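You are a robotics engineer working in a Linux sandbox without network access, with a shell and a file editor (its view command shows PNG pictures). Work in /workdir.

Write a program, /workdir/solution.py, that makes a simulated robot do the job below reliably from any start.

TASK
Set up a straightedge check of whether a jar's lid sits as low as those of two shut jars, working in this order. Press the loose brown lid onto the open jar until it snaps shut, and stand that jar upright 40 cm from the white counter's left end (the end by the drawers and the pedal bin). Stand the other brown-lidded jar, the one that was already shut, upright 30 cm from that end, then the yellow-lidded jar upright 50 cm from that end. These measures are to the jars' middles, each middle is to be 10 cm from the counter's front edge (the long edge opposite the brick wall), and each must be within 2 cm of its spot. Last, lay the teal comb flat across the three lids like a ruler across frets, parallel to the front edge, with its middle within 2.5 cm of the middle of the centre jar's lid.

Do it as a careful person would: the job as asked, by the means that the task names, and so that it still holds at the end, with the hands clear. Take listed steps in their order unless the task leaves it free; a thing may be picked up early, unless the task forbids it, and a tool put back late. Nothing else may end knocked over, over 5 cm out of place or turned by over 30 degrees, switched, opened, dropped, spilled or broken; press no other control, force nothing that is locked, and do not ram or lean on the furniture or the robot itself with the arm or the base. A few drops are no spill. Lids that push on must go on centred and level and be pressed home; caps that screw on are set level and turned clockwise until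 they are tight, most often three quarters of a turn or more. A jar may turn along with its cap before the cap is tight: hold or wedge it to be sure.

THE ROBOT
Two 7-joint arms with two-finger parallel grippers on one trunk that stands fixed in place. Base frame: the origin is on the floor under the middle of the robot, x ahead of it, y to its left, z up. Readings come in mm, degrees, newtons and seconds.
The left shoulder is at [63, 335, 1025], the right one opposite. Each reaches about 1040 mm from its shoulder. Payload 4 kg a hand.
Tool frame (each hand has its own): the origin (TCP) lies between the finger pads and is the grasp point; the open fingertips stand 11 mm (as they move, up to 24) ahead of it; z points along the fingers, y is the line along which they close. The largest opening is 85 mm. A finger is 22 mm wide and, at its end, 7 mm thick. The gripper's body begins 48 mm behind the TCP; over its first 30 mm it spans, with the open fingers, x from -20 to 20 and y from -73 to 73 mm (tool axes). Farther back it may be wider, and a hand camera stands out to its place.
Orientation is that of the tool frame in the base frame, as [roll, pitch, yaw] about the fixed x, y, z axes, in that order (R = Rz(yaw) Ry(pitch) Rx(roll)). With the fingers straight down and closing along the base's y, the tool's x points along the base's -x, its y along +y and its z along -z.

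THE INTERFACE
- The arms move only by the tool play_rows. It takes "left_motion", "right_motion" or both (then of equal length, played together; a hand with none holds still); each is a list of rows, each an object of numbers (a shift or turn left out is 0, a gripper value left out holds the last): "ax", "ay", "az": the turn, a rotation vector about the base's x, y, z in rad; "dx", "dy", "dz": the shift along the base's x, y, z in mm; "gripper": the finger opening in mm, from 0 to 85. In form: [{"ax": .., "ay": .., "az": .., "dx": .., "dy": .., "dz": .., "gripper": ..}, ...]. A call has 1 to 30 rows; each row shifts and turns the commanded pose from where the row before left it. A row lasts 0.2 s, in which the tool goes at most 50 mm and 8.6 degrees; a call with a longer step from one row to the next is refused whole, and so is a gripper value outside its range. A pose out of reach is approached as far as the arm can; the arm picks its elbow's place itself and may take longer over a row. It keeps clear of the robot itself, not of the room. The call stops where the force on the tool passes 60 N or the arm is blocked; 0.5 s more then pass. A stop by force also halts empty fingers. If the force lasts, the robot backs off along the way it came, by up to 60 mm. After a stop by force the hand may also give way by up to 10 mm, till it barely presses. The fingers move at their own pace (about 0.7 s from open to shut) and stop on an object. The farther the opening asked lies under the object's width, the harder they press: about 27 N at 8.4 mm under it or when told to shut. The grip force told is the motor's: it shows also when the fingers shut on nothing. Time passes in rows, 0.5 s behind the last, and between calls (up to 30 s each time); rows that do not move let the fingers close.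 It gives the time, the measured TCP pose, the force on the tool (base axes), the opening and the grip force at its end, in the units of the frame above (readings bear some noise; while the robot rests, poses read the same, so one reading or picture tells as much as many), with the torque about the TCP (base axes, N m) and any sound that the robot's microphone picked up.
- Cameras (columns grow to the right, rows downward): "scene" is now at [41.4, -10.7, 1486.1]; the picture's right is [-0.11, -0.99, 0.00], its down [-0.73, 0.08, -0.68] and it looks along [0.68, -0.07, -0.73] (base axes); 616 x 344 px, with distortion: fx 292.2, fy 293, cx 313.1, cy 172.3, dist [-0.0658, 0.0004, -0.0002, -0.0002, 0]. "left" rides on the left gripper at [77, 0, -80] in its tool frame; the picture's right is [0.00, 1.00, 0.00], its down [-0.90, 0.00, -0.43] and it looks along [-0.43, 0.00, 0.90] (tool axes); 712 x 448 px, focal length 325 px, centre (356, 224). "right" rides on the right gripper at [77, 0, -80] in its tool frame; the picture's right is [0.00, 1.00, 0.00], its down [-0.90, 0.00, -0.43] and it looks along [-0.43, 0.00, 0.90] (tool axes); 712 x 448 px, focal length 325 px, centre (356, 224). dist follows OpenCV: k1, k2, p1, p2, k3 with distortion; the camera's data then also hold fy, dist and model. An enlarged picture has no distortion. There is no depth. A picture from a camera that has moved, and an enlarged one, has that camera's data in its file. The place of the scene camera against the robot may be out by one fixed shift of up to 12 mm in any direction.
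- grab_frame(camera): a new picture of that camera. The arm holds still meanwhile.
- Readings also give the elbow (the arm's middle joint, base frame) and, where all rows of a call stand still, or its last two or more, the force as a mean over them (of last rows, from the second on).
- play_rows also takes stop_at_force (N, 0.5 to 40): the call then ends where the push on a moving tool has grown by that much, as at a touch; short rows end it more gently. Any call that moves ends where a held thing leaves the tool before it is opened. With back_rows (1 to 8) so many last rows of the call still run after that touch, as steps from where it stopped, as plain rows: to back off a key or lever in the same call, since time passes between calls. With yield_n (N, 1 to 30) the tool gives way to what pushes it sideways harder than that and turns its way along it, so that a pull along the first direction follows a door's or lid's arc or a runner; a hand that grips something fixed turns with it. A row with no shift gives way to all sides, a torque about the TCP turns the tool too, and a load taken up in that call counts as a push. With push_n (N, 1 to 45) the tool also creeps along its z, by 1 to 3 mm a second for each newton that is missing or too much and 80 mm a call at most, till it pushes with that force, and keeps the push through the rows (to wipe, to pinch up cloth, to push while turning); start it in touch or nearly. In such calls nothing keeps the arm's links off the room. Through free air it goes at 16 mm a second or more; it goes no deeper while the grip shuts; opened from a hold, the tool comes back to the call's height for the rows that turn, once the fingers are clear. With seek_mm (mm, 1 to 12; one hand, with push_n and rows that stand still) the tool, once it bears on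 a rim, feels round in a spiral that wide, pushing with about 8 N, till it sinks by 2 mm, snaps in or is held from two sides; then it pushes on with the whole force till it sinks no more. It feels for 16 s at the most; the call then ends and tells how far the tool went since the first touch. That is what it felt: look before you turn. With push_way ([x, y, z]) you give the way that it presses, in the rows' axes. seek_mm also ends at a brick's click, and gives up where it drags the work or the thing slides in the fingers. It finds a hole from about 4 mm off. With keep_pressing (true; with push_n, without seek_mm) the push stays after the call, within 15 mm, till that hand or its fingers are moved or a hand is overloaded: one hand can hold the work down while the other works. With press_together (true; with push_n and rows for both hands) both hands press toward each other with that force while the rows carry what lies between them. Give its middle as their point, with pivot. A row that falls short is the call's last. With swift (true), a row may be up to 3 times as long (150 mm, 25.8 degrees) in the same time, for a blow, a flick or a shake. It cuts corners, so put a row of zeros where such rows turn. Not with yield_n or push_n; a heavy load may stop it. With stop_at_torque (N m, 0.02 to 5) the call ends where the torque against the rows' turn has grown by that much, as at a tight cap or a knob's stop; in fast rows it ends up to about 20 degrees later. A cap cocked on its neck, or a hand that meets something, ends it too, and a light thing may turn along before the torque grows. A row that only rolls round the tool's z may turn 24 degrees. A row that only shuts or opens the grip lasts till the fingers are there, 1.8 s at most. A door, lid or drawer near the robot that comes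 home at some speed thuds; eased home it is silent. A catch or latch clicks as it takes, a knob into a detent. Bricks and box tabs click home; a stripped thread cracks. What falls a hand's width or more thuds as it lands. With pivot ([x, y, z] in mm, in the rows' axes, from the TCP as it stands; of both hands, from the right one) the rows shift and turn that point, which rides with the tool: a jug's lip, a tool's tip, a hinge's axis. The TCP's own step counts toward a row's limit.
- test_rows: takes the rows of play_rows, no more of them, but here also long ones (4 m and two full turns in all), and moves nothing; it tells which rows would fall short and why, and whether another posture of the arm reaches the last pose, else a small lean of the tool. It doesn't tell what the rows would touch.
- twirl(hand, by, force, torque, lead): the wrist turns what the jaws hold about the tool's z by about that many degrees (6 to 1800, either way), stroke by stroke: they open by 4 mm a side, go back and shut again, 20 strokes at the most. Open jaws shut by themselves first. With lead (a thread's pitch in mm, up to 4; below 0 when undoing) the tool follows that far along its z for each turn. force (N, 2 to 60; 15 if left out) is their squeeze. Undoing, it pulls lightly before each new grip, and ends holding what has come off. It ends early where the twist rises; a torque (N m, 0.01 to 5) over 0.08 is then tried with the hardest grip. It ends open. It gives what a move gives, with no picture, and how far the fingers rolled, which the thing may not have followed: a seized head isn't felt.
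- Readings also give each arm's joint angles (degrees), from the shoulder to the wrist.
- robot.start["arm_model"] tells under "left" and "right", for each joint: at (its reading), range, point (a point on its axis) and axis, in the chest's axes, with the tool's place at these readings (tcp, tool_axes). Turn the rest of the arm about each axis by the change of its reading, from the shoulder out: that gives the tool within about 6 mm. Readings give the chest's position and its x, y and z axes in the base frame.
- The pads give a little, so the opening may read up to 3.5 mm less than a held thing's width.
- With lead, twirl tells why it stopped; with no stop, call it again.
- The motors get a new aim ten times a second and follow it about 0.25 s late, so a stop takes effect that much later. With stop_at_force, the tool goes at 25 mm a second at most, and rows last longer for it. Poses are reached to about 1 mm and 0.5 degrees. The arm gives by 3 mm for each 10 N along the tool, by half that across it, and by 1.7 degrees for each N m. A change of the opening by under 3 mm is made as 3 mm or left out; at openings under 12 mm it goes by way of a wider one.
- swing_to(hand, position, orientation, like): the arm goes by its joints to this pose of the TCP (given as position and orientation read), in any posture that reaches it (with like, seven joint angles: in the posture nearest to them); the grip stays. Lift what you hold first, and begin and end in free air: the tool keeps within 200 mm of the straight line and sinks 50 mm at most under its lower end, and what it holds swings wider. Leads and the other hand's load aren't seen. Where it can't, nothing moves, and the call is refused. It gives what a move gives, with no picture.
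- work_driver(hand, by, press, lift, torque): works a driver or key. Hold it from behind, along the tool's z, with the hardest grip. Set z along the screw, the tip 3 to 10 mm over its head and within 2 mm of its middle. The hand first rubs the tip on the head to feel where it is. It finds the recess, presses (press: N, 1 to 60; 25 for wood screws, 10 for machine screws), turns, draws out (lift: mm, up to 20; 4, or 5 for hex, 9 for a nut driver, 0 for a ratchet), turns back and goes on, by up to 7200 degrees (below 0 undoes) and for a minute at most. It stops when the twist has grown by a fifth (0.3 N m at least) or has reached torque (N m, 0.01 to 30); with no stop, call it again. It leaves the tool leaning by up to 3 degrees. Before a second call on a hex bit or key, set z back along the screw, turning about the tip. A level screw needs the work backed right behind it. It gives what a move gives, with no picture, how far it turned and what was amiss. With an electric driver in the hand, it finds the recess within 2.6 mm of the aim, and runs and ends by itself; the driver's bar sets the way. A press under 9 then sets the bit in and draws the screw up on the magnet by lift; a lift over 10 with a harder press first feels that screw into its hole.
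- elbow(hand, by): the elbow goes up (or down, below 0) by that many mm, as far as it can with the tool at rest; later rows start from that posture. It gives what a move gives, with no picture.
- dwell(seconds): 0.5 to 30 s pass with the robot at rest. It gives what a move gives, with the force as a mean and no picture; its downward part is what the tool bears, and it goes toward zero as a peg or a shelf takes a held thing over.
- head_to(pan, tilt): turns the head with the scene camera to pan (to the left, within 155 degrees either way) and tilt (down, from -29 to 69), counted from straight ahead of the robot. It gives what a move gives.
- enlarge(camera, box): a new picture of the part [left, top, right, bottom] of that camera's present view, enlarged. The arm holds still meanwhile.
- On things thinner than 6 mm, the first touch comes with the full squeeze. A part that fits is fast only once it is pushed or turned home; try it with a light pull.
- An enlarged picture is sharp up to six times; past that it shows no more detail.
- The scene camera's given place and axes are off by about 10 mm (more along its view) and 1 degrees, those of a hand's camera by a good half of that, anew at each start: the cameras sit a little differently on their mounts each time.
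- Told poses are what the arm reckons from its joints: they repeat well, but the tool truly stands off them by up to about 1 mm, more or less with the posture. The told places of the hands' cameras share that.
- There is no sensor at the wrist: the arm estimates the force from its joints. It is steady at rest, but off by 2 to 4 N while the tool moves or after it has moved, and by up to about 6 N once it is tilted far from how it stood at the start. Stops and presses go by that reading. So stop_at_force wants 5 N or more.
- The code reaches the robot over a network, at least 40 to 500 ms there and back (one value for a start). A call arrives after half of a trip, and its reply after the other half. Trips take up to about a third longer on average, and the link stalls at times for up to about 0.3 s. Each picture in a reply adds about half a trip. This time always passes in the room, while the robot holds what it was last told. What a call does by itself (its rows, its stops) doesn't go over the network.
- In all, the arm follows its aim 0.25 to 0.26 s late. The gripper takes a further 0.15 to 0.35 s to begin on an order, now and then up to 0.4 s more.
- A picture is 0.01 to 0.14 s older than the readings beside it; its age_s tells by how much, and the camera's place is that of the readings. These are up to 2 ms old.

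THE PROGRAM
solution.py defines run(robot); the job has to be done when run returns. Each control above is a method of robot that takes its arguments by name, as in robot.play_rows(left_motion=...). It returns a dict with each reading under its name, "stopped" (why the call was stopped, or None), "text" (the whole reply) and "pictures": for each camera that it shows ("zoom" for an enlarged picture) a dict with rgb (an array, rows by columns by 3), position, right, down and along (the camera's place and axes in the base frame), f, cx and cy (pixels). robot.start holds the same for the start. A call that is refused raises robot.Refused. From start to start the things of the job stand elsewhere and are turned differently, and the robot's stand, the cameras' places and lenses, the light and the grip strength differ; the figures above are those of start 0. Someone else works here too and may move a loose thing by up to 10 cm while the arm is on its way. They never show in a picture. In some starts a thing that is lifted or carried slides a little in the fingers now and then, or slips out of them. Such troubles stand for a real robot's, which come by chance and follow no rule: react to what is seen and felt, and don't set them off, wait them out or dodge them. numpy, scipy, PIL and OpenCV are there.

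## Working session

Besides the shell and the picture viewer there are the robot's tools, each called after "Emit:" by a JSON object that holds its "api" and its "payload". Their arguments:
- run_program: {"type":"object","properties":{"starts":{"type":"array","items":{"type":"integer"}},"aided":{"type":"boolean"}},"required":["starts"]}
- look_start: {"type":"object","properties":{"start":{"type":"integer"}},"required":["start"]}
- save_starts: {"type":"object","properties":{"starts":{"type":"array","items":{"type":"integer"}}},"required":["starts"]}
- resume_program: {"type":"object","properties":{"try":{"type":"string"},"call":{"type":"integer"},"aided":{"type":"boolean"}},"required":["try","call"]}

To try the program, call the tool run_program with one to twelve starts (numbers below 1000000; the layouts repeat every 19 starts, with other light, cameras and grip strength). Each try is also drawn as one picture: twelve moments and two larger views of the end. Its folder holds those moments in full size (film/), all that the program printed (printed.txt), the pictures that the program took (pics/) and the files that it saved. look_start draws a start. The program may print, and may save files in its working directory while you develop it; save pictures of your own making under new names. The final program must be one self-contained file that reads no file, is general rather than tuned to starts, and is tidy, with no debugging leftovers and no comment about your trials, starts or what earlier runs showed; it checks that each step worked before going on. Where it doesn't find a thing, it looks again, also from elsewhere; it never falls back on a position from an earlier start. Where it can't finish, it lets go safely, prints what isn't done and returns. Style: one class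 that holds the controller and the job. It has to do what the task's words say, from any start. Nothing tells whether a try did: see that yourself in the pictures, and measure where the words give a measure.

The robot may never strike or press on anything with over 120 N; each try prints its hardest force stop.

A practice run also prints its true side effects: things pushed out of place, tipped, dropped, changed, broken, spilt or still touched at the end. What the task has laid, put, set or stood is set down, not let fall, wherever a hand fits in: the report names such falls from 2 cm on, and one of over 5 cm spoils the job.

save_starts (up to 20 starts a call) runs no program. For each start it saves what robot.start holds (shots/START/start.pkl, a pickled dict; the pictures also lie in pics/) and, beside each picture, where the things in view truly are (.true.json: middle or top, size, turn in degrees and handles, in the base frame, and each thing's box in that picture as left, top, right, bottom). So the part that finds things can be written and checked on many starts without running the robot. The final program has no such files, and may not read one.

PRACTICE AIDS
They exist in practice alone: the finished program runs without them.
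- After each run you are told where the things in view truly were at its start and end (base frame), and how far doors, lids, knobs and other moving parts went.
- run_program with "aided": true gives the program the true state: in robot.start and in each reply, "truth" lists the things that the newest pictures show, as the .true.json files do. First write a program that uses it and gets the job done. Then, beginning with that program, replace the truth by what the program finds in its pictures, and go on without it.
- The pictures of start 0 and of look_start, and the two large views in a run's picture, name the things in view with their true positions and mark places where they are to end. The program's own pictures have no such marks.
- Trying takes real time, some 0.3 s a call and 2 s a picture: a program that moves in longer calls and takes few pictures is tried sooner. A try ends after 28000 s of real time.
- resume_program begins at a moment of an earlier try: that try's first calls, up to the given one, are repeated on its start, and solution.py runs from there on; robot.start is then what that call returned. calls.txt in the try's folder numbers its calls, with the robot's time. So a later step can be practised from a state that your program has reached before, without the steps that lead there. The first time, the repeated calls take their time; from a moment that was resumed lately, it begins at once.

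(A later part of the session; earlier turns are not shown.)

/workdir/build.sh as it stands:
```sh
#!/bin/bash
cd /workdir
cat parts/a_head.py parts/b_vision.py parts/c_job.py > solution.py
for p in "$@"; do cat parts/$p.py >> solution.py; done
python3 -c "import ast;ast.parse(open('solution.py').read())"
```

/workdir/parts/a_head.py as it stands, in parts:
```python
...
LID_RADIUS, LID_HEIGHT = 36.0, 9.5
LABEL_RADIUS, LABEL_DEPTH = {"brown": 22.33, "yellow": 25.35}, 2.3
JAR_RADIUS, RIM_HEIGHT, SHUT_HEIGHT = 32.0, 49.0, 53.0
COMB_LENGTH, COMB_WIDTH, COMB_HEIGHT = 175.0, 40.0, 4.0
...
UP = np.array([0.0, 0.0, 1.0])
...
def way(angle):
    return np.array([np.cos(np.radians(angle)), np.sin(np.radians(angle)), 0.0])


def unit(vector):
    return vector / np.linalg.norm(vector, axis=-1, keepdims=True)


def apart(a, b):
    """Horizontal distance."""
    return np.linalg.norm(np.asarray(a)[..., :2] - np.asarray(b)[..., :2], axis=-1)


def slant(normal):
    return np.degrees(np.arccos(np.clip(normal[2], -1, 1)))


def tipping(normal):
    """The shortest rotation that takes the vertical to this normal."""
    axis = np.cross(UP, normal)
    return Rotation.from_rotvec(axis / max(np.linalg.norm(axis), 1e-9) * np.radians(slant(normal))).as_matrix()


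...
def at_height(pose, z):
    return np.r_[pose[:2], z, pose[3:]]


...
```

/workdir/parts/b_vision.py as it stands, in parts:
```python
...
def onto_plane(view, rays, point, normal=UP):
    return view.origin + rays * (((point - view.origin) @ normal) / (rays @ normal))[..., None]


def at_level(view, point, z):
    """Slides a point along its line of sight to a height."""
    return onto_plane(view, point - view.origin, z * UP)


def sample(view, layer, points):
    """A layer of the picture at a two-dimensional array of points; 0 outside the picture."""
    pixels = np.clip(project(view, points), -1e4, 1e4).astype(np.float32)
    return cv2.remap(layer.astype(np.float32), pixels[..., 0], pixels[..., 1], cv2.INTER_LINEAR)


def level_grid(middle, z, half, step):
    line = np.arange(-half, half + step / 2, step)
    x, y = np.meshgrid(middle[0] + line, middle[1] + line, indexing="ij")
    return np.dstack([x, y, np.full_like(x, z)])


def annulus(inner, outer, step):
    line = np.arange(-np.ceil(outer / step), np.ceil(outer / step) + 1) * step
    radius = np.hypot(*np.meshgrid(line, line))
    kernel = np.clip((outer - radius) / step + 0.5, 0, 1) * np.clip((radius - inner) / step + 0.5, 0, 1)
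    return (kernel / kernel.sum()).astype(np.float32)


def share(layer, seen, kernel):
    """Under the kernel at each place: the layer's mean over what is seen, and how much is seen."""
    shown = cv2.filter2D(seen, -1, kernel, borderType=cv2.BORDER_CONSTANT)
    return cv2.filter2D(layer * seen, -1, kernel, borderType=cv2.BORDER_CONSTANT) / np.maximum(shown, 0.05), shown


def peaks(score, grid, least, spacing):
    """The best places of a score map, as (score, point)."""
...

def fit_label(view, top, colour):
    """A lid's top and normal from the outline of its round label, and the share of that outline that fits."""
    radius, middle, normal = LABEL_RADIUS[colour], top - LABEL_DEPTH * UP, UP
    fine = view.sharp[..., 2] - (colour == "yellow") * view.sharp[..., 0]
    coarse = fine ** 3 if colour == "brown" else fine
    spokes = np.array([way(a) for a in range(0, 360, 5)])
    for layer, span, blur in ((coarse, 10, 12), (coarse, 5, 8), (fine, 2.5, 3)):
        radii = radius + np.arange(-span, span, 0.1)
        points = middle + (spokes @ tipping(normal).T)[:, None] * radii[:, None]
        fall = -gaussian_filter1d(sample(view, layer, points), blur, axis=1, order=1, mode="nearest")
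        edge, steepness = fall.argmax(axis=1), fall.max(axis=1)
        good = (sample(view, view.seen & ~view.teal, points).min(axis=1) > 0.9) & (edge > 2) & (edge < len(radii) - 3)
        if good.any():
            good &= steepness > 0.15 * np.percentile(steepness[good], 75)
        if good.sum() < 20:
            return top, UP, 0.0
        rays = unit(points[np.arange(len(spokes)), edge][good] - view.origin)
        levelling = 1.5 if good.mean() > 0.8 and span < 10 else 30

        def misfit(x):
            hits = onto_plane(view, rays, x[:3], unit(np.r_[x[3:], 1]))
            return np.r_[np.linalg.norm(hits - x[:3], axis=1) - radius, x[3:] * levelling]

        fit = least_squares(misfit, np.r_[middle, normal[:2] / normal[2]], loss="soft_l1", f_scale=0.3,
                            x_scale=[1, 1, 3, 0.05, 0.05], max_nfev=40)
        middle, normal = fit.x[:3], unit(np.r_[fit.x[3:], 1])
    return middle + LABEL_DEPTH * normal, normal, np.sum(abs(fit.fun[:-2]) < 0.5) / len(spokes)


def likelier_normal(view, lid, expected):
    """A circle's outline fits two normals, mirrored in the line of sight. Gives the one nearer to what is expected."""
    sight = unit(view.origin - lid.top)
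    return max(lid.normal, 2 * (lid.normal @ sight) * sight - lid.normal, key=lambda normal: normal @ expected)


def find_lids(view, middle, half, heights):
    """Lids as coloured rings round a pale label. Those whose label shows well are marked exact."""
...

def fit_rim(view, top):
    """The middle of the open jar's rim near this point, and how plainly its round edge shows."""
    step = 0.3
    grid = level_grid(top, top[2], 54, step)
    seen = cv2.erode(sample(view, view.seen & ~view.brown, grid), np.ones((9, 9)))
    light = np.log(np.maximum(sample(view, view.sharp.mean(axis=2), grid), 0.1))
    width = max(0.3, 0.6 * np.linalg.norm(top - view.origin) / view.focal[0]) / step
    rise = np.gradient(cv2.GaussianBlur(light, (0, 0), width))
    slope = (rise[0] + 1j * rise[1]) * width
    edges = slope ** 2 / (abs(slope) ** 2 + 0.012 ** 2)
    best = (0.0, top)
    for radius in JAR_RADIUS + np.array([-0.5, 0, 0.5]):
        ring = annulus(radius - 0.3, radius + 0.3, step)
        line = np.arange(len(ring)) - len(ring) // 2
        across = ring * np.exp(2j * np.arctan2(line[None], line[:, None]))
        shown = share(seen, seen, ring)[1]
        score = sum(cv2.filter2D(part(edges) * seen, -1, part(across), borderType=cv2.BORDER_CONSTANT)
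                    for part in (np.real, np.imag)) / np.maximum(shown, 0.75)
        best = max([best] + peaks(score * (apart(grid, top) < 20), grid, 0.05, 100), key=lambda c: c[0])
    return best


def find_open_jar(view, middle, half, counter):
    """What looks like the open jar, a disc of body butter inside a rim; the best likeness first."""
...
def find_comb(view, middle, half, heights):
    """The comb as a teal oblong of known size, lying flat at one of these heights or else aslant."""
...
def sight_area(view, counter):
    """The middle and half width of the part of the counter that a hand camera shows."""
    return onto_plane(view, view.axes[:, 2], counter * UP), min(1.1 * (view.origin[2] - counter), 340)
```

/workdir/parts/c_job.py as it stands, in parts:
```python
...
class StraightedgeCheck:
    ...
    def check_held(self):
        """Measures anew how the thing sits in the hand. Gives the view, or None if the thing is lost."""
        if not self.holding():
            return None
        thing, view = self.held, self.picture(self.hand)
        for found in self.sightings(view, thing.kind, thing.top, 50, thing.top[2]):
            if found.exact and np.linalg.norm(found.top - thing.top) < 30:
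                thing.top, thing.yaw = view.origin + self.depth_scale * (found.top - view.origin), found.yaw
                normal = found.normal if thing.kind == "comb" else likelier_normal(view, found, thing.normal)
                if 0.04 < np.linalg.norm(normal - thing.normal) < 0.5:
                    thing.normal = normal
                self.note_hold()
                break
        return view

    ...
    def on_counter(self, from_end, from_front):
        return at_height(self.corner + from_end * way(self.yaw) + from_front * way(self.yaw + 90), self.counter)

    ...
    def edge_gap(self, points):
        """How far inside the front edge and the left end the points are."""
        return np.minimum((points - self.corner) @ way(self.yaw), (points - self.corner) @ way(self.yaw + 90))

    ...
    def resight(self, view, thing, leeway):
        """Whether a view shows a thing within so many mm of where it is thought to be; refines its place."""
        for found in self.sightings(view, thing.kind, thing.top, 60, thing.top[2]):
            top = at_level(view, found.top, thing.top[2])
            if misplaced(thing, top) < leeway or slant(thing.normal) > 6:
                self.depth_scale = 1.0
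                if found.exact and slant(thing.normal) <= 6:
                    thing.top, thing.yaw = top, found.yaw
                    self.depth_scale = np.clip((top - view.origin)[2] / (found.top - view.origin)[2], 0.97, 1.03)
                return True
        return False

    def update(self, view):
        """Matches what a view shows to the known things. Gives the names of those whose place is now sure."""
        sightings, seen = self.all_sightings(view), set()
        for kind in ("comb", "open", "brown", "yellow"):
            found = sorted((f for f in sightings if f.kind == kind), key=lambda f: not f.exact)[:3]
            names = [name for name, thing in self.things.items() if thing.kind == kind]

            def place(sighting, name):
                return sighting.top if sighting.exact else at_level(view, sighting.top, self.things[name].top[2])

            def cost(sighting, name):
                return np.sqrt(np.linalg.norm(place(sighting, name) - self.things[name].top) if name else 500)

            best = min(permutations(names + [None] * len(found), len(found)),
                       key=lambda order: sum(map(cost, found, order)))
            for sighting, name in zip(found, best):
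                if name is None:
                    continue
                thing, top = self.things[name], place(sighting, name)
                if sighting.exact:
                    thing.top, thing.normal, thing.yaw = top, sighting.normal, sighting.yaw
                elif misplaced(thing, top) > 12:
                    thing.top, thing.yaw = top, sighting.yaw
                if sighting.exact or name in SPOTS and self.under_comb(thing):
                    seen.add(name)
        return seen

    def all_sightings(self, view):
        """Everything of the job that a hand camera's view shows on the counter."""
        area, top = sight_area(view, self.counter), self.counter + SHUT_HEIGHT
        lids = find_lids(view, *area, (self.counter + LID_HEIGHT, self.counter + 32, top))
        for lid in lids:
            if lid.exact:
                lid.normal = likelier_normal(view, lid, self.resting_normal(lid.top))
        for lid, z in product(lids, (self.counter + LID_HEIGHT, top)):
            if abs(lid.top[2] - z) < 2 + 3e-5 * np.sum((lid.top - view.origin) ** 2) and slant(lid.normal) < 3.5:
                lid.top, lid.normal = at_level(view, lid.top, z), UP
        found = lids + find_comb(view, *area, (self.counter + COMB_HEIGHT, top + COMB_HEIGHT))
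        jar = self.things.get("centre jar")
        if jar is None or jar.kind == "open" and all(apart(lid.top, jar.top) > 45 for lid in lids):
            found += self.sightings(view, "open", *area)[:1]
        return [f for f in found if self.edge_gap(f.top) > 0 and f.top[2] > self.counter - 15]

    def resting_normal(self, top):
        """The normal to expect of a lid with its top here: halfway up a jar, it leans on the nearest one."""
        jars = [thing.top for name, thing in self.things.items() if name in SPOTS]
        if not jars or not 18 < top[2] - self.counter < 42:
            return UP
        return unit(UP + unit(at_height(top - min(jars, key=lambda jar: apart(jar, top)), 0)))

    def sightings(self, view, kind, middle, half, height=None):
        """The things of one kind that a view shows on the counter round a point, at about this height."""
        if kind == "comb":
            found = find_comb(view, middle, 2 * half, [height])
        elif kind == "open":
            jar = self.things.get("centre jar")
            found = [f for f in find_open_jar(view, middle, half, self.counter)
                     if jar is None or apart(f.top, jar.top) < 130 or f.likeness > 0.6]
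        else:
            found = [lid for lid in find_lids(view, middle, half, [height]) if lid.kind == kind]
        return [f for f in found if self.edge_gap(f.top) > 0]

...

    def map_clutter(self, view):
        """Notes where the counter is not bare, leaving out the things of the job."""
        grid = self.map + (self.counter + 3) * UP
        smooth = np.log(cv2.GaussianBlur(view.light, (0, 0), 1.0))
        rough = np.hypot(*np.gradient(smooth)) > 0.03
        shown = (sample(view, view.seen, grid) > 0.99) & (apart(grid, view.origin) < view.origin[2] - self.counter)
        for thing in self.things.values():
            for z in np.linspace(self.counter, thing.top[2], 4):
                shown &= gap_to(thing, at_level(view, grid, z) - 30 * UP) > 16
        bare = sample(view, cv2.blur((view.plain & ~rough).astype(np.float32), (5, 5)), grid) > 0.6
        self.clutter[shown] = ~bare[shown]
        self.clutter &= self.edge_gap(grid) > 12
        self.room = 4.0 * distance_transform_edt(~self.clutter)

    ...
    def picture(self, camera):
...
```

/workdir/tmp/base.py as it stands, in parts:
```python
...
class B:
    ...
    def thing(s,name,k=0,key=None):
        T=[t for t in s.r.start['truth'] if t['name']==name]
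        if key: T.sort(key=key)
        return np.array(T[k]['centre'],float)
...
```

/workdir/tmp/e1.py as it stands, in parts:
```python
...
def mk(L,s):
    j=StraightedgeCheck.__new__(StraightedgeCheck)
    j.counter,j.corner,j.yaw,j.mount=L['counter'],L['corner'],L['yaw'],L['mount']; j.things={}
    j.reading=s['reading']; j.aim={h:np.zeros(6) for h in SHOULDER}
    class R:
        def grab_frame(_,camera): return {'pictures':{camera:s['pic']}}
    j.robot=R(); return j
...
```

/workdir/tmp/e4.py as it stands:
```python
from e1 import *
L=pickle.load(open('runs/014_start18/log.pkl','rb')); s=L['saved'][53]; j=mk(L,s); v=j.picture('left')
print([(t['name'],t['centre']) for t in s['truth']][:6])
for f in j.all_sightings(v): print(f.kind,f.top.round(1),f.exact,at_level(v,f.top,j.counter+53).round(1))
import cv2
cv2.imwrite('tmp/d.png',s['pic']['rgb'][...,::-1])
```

View /workdir/tmp/d.png

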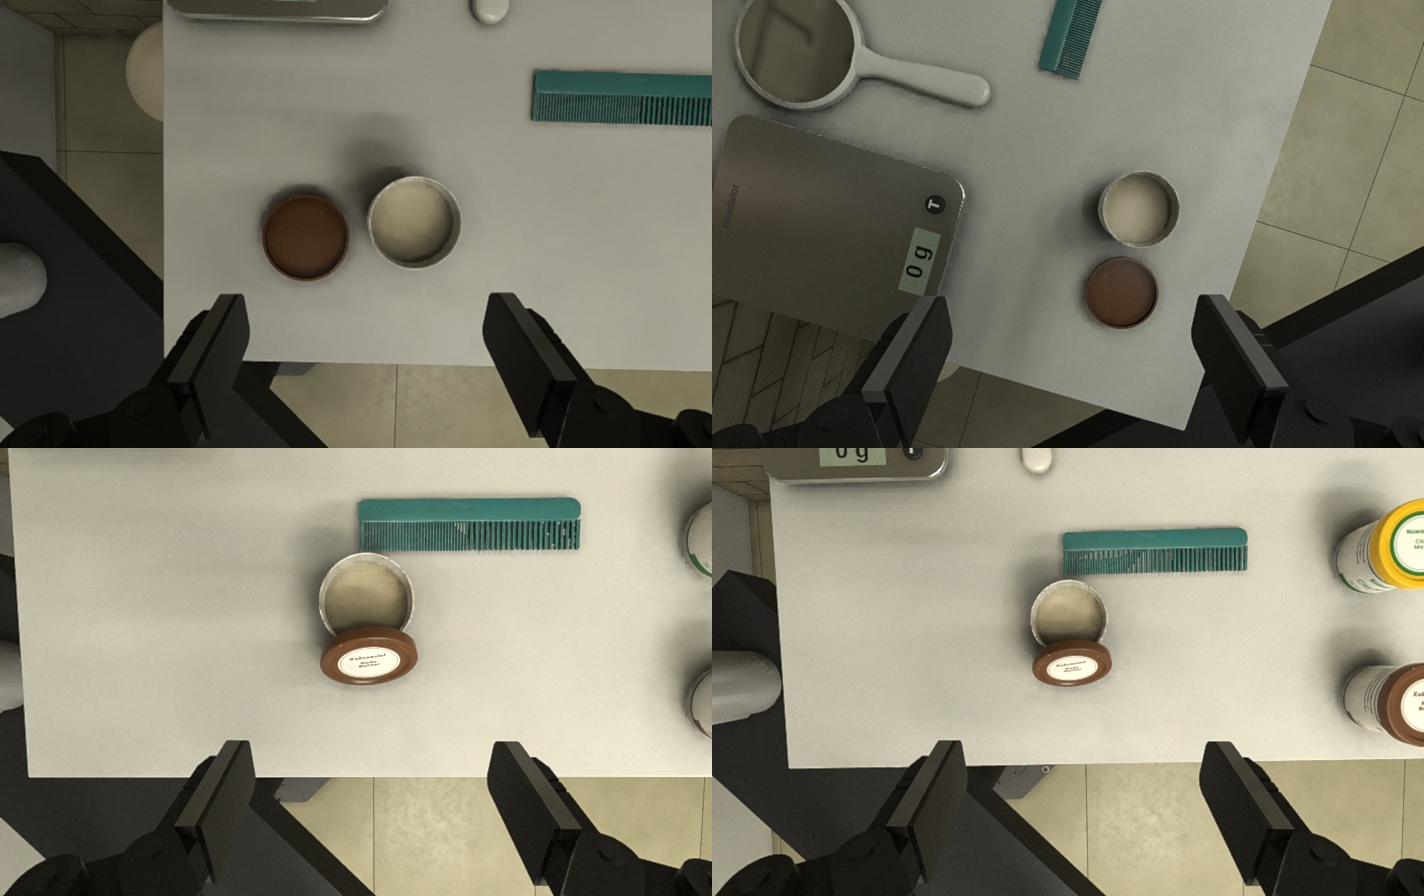

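```bash
cd /workdir; sed -i '/^print(\[(t/d; s/s\[.pic.\]\[.rgb.\]\[...,::-1\]/s["pic"]["rgb"][60:330,150:560,::-1]/' tmp/e4.py; python3 tmp/e4.py; grep -B12 "Laying the comb" runs/014_start18/printed.txt | grep -E "seen|PIC" | head -3| cut -c1-200
```

```text
brown [ 4.262e+02 -6.000e-01  9.517e+02] False [ 4.262e+02 -6.000e-01  9.517e+02]
yellow [ 566.1 -141.6  951.7] False [ 566.1 -141.6  951.7]
brown [495.6 -71.4 951.7] False [495.6 -71.4 951.7]
comb [497.2 -72.  955.7] True [497.1 -71.7 951.7]
   PIC 46 right ['carry', 'check_held', 'check_held']
   PIC 47 right ['put', 'find', 'view_from_above']
  seen: yellow err(2.0 -0.7 -1.3) | comb err(1.6 -0.2 -1.3 yaw 0.1)
```

```bash
cd /workdir; cat > tmp/e5.py <<'E'
from e1 import *
def two(d):
    L=pickle.load(open(d+'/log.pkl','rb')); out=[]
    for i,s in enumerate(L['saved']):
        if s['camera']=='scene' or not s['truth'] or s['who'][-1] not in('take','view_from_above'): continue
        j=mk(L,s); v=j.picture(s['camera'])
        T=[np.r_[t['centre'][:2],t['foot_top_z'][1]] for t in s['truth'] if t['name']=='lid' and not t['tilt']]
        for f in find_lids(v,*sight_area(v,j.counter),(j.counter+9.5,j.counter+53)):
            if f.exact or not T: continue
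            e=min(apart(at_level(v,f.top,t[2]),t) for t in T)
            ring=f.top+np.array([[30*way(a) for a in range(0,360,10)]])
            out.append((d[5:],i,f.kind,round(e,1),round(float(sample(v,v.seen,ring).mean()),2),round(f.top[2]-j.counter)))
    return out
if __name__=='__main__':
    R=sum(Pool(2).map(two,sys.argv[1:]),[]); print(len(R))
    for lo,hi in ((0,.6),(.6,.8),(.8,.95),(.95,1.1)):
        e=[r[3] for r in R if lo<=r[4]<hi]; print(lo,len(e),np.percentile(e,[50,90,100]).round(1))
    for r in R:
        if r[3]>5: print(*r)
E
python3 tmp/e5.py runs/012_* runs/013_* runs/014_*
```

```text
207
0 68 [ 1.4  9.8 16.5]
0.6 40 [1.4 2.1 5.9]Traceback (most recent call last):
  File "/workdir/tmp/e5.py", line 17, in <module>
    e=[r[3] for r in R if lo<=r[4]<hi]; print(lo,len(e),np.percentile(e,[50,90,100]).round(1))
                                                        ~~~~~~~~~~~~~^^^^^^^^^^^^^^^
    return _quantile_unchecked(
        a, q, axis, out, overwrite_input, method, keepdims, weights)
    return _ureduce(a,
                    func=_quantile_ureduce_func,
    ...<5 lines>...
                    overwrite_input=overwrite_input,
                    method=method)
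    r = func(a, **kwargs)
    result = _quantile(arr,
                       quantiles=q,
    ...<2 lines>...
                       out=out,
                       weights=wgt)
    slices_having_nans = np.isnan(arr[-1, ...])
                                  ~~~^^^^^^^^^
IndexError: index -1 is out of bounds for axis 0 with size 0
```

```bash
cd /workdir; python3 - <<'E'
def rep(a,b):
    global s
    assert s.count(a)==1,(s.count(a),a)
    s=s.replace(a,b)
def between(a,b,new):
    global s
    i=s.index(a); j=s.index(b,i); s=s[:i]+new+s[j:]
p='parts/b_vision.py'; s=open(p).read()
between('def fit_label(','def fit_rim(','''def fit_label(view, top, facing, colour):
    """A lid's top and normal from the outline of its round label, and the share of that outline that fits."""
    radius, middle, normal, tilt = LABEL_RADIUS[colour], top - LABEL_DEPTH * facing, facing, np.zeros(2)
    fine = view.sharp[..., 2] - (colour == "yellow") * view.sharp[..., 0]
    coarse = fine ** 3 if colour == "brown" else fine
    spokes, axes = np.array([way(a) for a in range(0, 360, 5)]), tipping(facing)
    for layer, span, blur in ((coarse, 10, 12), (coarse, 5, 8), (fine, 2.5, 3)):
        radii = radius + np.arange(-span, span, 0.1)
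        points = middle + (spokes @ tipping(normal).T)[:, None] * radii[:, None]
        fall = -gaussian_filter1d(sample(view, layer, points), blur, axis=1, order=1, mode="nearest")
        edge, steepness = fall.argmax(axis=1), fall.max(axis=1)
        good = (sample(view, view.seen & ~view.teal, points).min(axis=1) > 0.9) & (edge > 2) & (edge < len(radii) - 3)
        if good.any():
            good &= steepness > 0.15 * np.percentile(steepness[good], 75)
        if good.sum() < 20:
            return top, facing, 0.0
        rays = unit(points[np.arange(len(spokes)), edge][good] - view.origin)
        stiffness = 1.5 if good.mean() > 0.8 and span < 10 else 30

        def misfit(x):
            hits = onto_plane(view, rays, x[:3], axes @ np.r_[x[3:], 1])
            return np.r_[np.linalg.norm(hits - x[:3], axis=1) - radius, x[3:] * stiffness]

        fit = least_squares(misfit, np.r_[middle, tilt], loss="soft_l1", f_scale=0.3,
                            x_scale=[1, 1, 3, 0.05, 0.05], max_nfev=40)
        middle, tilt = fit.x[:3], fit.x[3:]
        normal = axes @ unit(np.r_[tilt, 1])
    return middle + LABEL_DEPTH * normal, normal, np.sum(abs(fit.fun[:-2]) < 0.5) / len(spokes)


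def find_lids(view, middle, half, heights, facing=UP):
    """Lids that face about this way, as coloured rings round a pale label. They are exact if the label shows well."""
    candidates, step, axes = [], 2.0, tipping(facing)
    for z in heights:
        grid = at_height(middle[:3], z) + level_grid((0, 0), 0, half + 50, step) @ axes.T
        seen = sample(view, view.seen & ~view.teal, grid)
        label = share(sample(view, view.pale, grid), seen, annulus(-5, 19, step))
        label = np.where(label[1] > 0.25, label[0], 0.6)
        for colour, inner in (("brown", 24), ("yellow", 26)):
            layer = sample(view, getattr(view, colour), grid)
            ring, shown = share(layer, seen, annulus(inner, 35, step))
            within, _ = share(layer, seen, annulus(-5, 21, step))
            around, _ = share(layer, seen, annulus(40, 48, step))
            score = (ring - 0.5 * within - 0.6 * around) * np.clip(label / 0.5, 0, 1) * (shown > 0.5)
            candidates += [(value, top, colour) for value, top in peaks(score, grid, 0.45, 50)]
    lids, ring = [], np.array([[30 * way(a) for a in range(0, 360, 10)]]) @ axes.T
    for value, top, colour in sorted(candidates, key=lambda c: -c[0]):
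        if all(apart(at_level(view, lid.top, top[2]), top) > 40 for lid in lids):
            label, normal, fitting = fit_label(view, top, facing, colour)
            if fitting > 0.8 and normal @ facing > 0.9:
                lids.append(SimpleNamespace(kind=colour, top=label, normal=normal, yaw=0.0, exact=True))
            elif (fitting > 0.35 or value > 0.6) and sample(view, view.seen, top + ring).mean() > 0.65:
                top = label if fitting > 0.35 else top
                lids.append(SimpleNamespace(kind=colour, top=top, normal=facing, yaw=0.0, exact=False))
    return lids


def find_leaning_lid(view, jar_top, counter):
    """The loose lid where it leans on the side of a jar."""
    for tilt, side in product((55, 40, 68), range(0, 360, 30)):
        facing = np.cos(np.radians(tilt)) * UP + np.sin(np.radians(tilt)) * way(side)
        for lid in find_lids(view, jar_top + 50 * way(side), 20, [counter + 35], facing):
            if lid.exact and lid.kind == "brown" and 20 < lid.top[2] - counter < 44:
                return [lid]
    return []


''')
open(p,'w').write(s)
p='parts/c_job.py'; s=open(p).read()
rep('''                normal = found.normal if thing.kind == "comb" else likelier_normal(view, found, thing.normal)
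                if 0.04 < np.linalg.norm(normal - thing.normal) < 0.5:
                    thing.normal = normal
''','''                if np.linalg.norm(found.normal - thing.normal) > 0.04:
                    thing.normal = found.normal
''')
rep('''self.sightings(view, thing.kind, thing.top, 50, thing.top[2]):''','''self.sightings(view, thing.kind, thing.top, 50, thing.normal):''')
rep('''self.sightings(view, thing.kind, thing.top, 60, thing.top[2]):''','''self.sightings(view, thing.kind, thing.top, 60, thing.normal):''')
between('''    def all_sightings(''','''    def map_clutter(''','''    def all_sightings(self, view):
        """Everything of the job that a hand camera's view shows on the counter."""
        area, top = sight_area(view, self.counter), self.counter + SHUT_HEIGHT
        lids, jar = find_lids(view, *area, (self.counter + LID_HEIGHT, top)), self.things.get("centre jar")
        for lid, z in product(lids, (self.counter + LID_HEIGHT, top)):
            if abs(lid.top[2] - z) < 2 + 3e-5 * np.sum((lid.top - view.origin) ** 2) and slant(lid.normal) < 3.5:
                lid.top, lid.normal = at_level(view, lid.top, z), UP
        if jar and jar.kind == "open" and not any(lid.exact and apart(lid.top, jar.top) < 130 for lid in lids):
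            for leaning in find_leaning_lid(view, jar.top, self.counter):
                lids = [leaning] + [lid for lid in lids if apart(lid.top, leaning.top) > 50]
        found = lids + find_comb(view, *area, (self.counter + COMB_HEIGHT, top + COMB_HEIGHT))
        if jar is None or jar.kind == "open" and all(apart(lid.top, jar.top) > 45 for lid in lids):
            found += self.sightings(view, "open", *area)[:1]
        return [f for f in found if self.edge_gap(f.top) > 0 and f.top[2] > self.counter - 15]

    def sightings(self, view, kind, middle, half, facing=UP):
        """The things of one kind that a view shows over the counter, round a point and at about its height."""
        if kind == "comb":
            found = find_comb(view, middle, 2 * half, [middle[2]])
        elif kind == "open":
            jar = self.things.get("centre jar")
            found = [f for f in find_open_jar(view, middle, half, self.counter)
                     if jar is None or apart(f.top, jar.top) < 130 or f.likeness > 0.6]
        else:
            found = [lid for lid in find_lids(view, middle, half, [middle[2]], facing) if lid.kind == kind]
        return [f for f in found if self.edge_gap(f.top) > 0]

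    def head_sightings(self, kind):
        """Rough places of things of one kind, from the head camera."""
        middle = self.on_counter(380, 150) + {"comb": COMB_HEIGHT, "open": RIM_HEIGHT}.get(kind, 30) * UP
        view = self.picture("scene")
        return [at_level(view, found.top, middle[2]) for found in self.sightings(view, kind, middle, 350)]

''')
rep('''                return np.sqrt(np.linalg.norm(place(sighting, name) - self.things[name].top) if name else 500)
''','''                if name is None:
                    return np.sqrt(500 if sighting.exact else 150)
                return np.sqrt(np.linalg.norm(place(sighting, name) - self.things[name].top))
''')
open(p,'w').write(s)
E
./build.sh z_dev x_hook
cat > tmp/e6.py <<'E'
from e1 import *
import time
for d,ii in (('013_start11',(22,23,24)),('014_start17',(29,31,32)),('014_start15',(23,24,26)),('012_start0',(8,13,14,15))):
    L=pickle.load(open(f'runs/{d}/log.pkl','rb'))
    for i in ii:
        s=L['saved'][i]; j=mk(L,s); v=j.picture(s['camera'])
        J=[t for t in s['truth'] if t['name']=='body butter jar'][0]
        j.things={'centre jar':SimpleNamespace(kind='open',top=np.r_[J['centre'][:2],949.],normal=UP)}
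        t=time.time(); F=j.all_sightings(v)
        print(d,i,'%.1fs'%(time.time()-t),[(f.kind,f.top.round().tolist(),round(slant(f.normal)),f.normal[:2].round(2).tolist(),f.exact) for f in F if f.kind=='brown' and apart(f.top,J['centre'])<130],[(t['centre'],t['tilt']) for t in s['truth'] if t['name']=='lid' and t['tilt']])
E
python3 tmp/e6.py; python3 tmp/e1.py runs/012_* | grep -v "comb False"
```

```text
013_start11 22 0.5s [('brown', [456.0, 63.0, 932.0], 47, [-0.51, -0.52], True)] [([458.0, 65.0, 930.0], 47)]
013_start11 23 0.7s [('brown', [456.0, 63.0, 933.0], 47, [-0.52, -0.52], True)] [([458.0, 65.0, 930.0], 47)]
013_start11 24 0.7s [('brown', [456.0, 62.0, 932.0], 47, [-0.51, -0.53], True)] [([458.0, 65.0, 930.0], 47)]
014_start17 29 0.4s [('brown', [411.0, 4.0, 936.0], 59, [-0.56, -0.65], True)] [([415.0, 6.0, 933.0], 60)]
014_start17 31 0.5s [('brown', [411.0, 4.0, 938.0], 60, [-0.56, -0.65], True)] [([415.0, 6.0, 933.0], 60)]
014_start17 32 0.3s [('brown', [412.0, 4.0, 938.0], 60, [-0.56, -0.66], True)] [([415.0, 6.0, 933.0], 60)]
014_start15 23 0.2s [('brown', [459.0, 56.0, 956.0], 12, [-0.2, 0.07], True)] [([461.0, 55.0, 952.0], 12)]
014_start15 24 0.2s [('brown', [460.0, 56.0, 956.0], 12, [-0.19, 0.08], True)] [([461.0, 55.0, 952.0], 12)]
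014_start15 26 1.0s [] [([406.0, 96.0, 905.0], 180)]
012_start0 8 0.8s [('brown', [369.0, 156.0, 911.0], 0, [0.0, 0.0], True)] []
012_start0 13 0.5s [('brown', [369.0, 156.0, 911.0], 0, [0.0, 0.0], True)] []
012_start0 14 0.1s [('brown', [368.0, 156.0, 911.0], 0, [0.0, 0.0], True)] []
012_start0 15 0.1s [('brown', [367.0, 156.0, 928.0], 0, [-0.0, -0.0], True)] []
True brown 103 [1.1 2.  2.9]
True yellow 35 [1.2 1.8 2.1]
True comb 67 [0.9 1.9 2.5]
True open 33 [  1.5   3.9 215.4]
False brown 44 [1.2 2.  2.2]
False yellow 20 [1.3 2.4 2.5]
False comb 24 [ 1.6 89.3 98.1]
012_start0 19 open True 144.5 [527. 217. 950.]
012_start3 33 open True 215.4 [568. 173. 950.]
012_start6 2 open True 4.2 [446. 100. 950.]
012_start7 19 open True 158.5 [531. 216. 948.]
```

```bash
cd /workdir; cat build.sh; wc -l parts/*.py; cat parts/a_head.py
```

```text
#!/bin/bash
cd /workdir
cat parts/a_head.py parts/b_vision.py parts/c_job.py > solution.py
for p in "$@"; do cat parts/$p.py >> solution.py; done
python3 -c "import ast;ast.parse(open('solution.py').read())"
  148 parts/a_head.py
  354 parts/b_vision.py
  783 parts/c_job.py
   40 parts/x_hook.py
   34 parts/x_seek.py
   59 parts/z_dev.py
 1418 total
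"""Shut a jar, stand three jars in a row on the counter and lay a comb across their lids.

Lengths are in mm and angles in degrees, in the robot's base frame. A hand's pose is
[x, y, z, heading, lean, roll]: with lean and roll at 0 the fingers point straight down, the heading
is the way that the camera stands out, and a lean points the fingers that way for a longer reach.
A thing is known by the middle of its top, its upward normal and, for the comb, its yaw.
"""
from itertools import permutations, product
from types import SimpleNamespace

import cv2
import numpy as np
from scipy.ndimage import distance_transform_edt, gaussian_filter1d, map_coordinates
from scipy.optimize import least_squares
from scipy.spatial.transform import Rotation

# The job: each jar's spot, as distances from the counter's left end and from its front edge.
SPOTS = {"centre jar": (400.0, 100.0), "brown jar": (300.0, 100.0), "yellow jar": (500.0, 100.0)}

# The things.
USUAL_COUNTER_HEIGHT = 900.0
LID_RADIUS, LID_HEIGHT = 36.0, 9.5
LABEL_RADIUS, LABEL_DEPTH = {"brown": 22.33, "yellow": 25.35}, 2.3
JAR_RADIUS, RIM_HEIGHT, SHUT_HEIGHT = 32.0, 49.0, 53.0
COMB_LENGTH, COMB_WIDTH, COMB_HEIGHT = 175.0, 40.0, 4.0
THICKNESS = {"lid": LID_HEIGHT, "comb": COMB_HEIGHT}

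# How high a jar is carried, and how far short of the open jar the lid stays while the camera looks at the rim.
LIFT, SIGHTING_GAP = 18.0, 62.0

# The robot.
SHOULDER = {"left": np.array([63.0, 335.0, 1025.0]), "right": np.array([63.0, -335.0, 1025.0])}
PARKED = {"left": (280, 460, 1150, -20, 0, 0), "right": (280, -460, 1150, 20, 0, 0)}
WRIST_LENGTH, ARM_SPAN = 310.0, 718.0
CAMERA_PLACE, CAMERA_WAY = np.array([77.0, 0.0, -80.0]), np.array([-0.43, 0.0, 0.90])
WIDE_OPEN, PAD_HALF_WIDTH = 85.0, 11.0
UP = np.array([0.0, 0.0, 1.0])


# ---------------------------------------------------------------- geometry

def wrap(angle, period=360.0):
    return (angle + period / 2) % period - period / 2


def way(angle):
    return np.array([np.cos(np.radians(angle)), np.sin(np.radians(angle)), 0.0])


def unit(vector):
    return vector / np.linalg.norm(vector, axis=-1, keepdims=True)


def apart(a, b):
    """Horizontal distance."""
    return np.linalg.norm(np.asarray(a)[..., :2] - np.asarray(b)[..., :2], axis=-1)


def slant(normal):
    return np.degrees(np.arccos(np.clip(normal[2], -1, 1)))


def tipping(normal):
    """The shortest rotation that takes the vertical to this normal."""
    axis = np.cross(UP, normal)
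    return Rotation.from_rotvec(axis / max(np.linalg.norm(axis), 1e-9) * np.radians(slant(normal))).as_matrix()


def axes_of(pose):
    return Rotation.from_euler("xyz", [180 + pose[5], -pose[4], pose[3]], degrees=True).as_matrix()


def pose_of(position, axes, near_heading):
    roll, pitch, yaw = Rotation.from_matrix(axes).as_euler("xyz", degrees=True)
    return np.array([*position, near_heading + wrap(yaw - near_heading), -pitch, wrap(roll - 180)])


def shifted(pose, shift):
    return np.r_[np.asarray(pose[:3], float) + shift, pose[3:]]


def at_height(pose, z):
    return np.r_[pose[:2], z, pose[3:]]


def bearing(hand, point):
    return np.degrees(np.arctan2(point[1] - SHOULDER[hand][1], point[0] - SHOULDER[hand][0]))


def stretch(hand, pose):
    """Distance from the shoulder to the wrist; infinite where the wrist can't bend that far."""
    along = axes_of(pose)[:, 2]
    wrist = pose[:3] - WRIST_LENGTH * along
    arm = wrist - SHOULDER[hand]
    length = np.linalg.norm(arm)
    if length < 280 or unit(arm) @ along < -0.6 or abs(wrap(pose[3] - bearing(hand, wrist))) > 135:
        return np.inf
    return length


def tip_depth(opening):
    """How far the fingertips stand ahead of the TCP."""
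    return np.interp(opening, [0, 20, 44, 60, 76, 85], [24.5, 24.7, 22.3, 19.2, 14.7, 11.3])


def finger_points(opening, side):
    """Points on the outline of one finger, in the tool frame."""
    outline = [(0, 0, 11), (7, 0, 11), (0, 38, 11), (8, 18, 11), (14, 27, 14), (23, 38, 14), (31, 48, 17),
               (31, 60, 20)]
    return np.array([(x * half, side * (opening / 2 + out), tip_depth(opening) - back)
                     for out, back, half in outline for x in (-1, 0, 1)])


def hand_points(opening):
    """Points on the outline of the fingers and the camera, in the tool frame."""
    camera = list(product((50, 78, 105), (-25, 0, 25), (-58,)))
    return np.vstack([finger_points(opening, -1), finger_points(opening, 1), camera])


def gap_to(thing, points):
    """How far the points stay off a thing (below 0: inside it)."""
    offset = points - thing.top
    if thing.kind == "comb":
        beside = np.maximum(abs(offset @ way(thing.yaw)) - COMB_LENGTH / 2,
                            abs(offset @ way(thing.yaw + 90)) - COMB_WIDTH / 2)
    else:
        beside = apart(points, thing.top) - LID_RADIUS
    return np.maximum(beside, offset @ thing.normal)


def misplaced(thing, top):
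    """How far a sighting lies off a thing's known place; a part of the comb tells that only across it."""
    if thing.kind != "comb":
        return apart(top, thing.top)
    offset = top - thing.top
    return max(abs(offset @ way(thing.yaw + 90)), abs(offset @ way(thing.yaw)) - 0.7 * COMB_LENGTH)


def footprint(thing, top=None, yaw=None):
    """Points on a thing's outline, where it is or where it is to be."""
    top = thing.top if top is None else top
    if thing.kind != "comb":
        return top + np.array([radius * way(a) for a in range(0, 360, 20) for radius in (0, LID_RADIUS)])
    axes = tipping(thing.normal) if yaw is None else np.eye(3)
    yaw = thing.yaw if yaw is None else yaw
    return top + np.array([(a * COMB_LENGTH * way(yaw) + b * COMB_WIDTH * way(yaw + 90)) / 2
                           for a in np.linspace(-1, 1, 13) for b in (-1, 0, 1)]) @ axes.T
```

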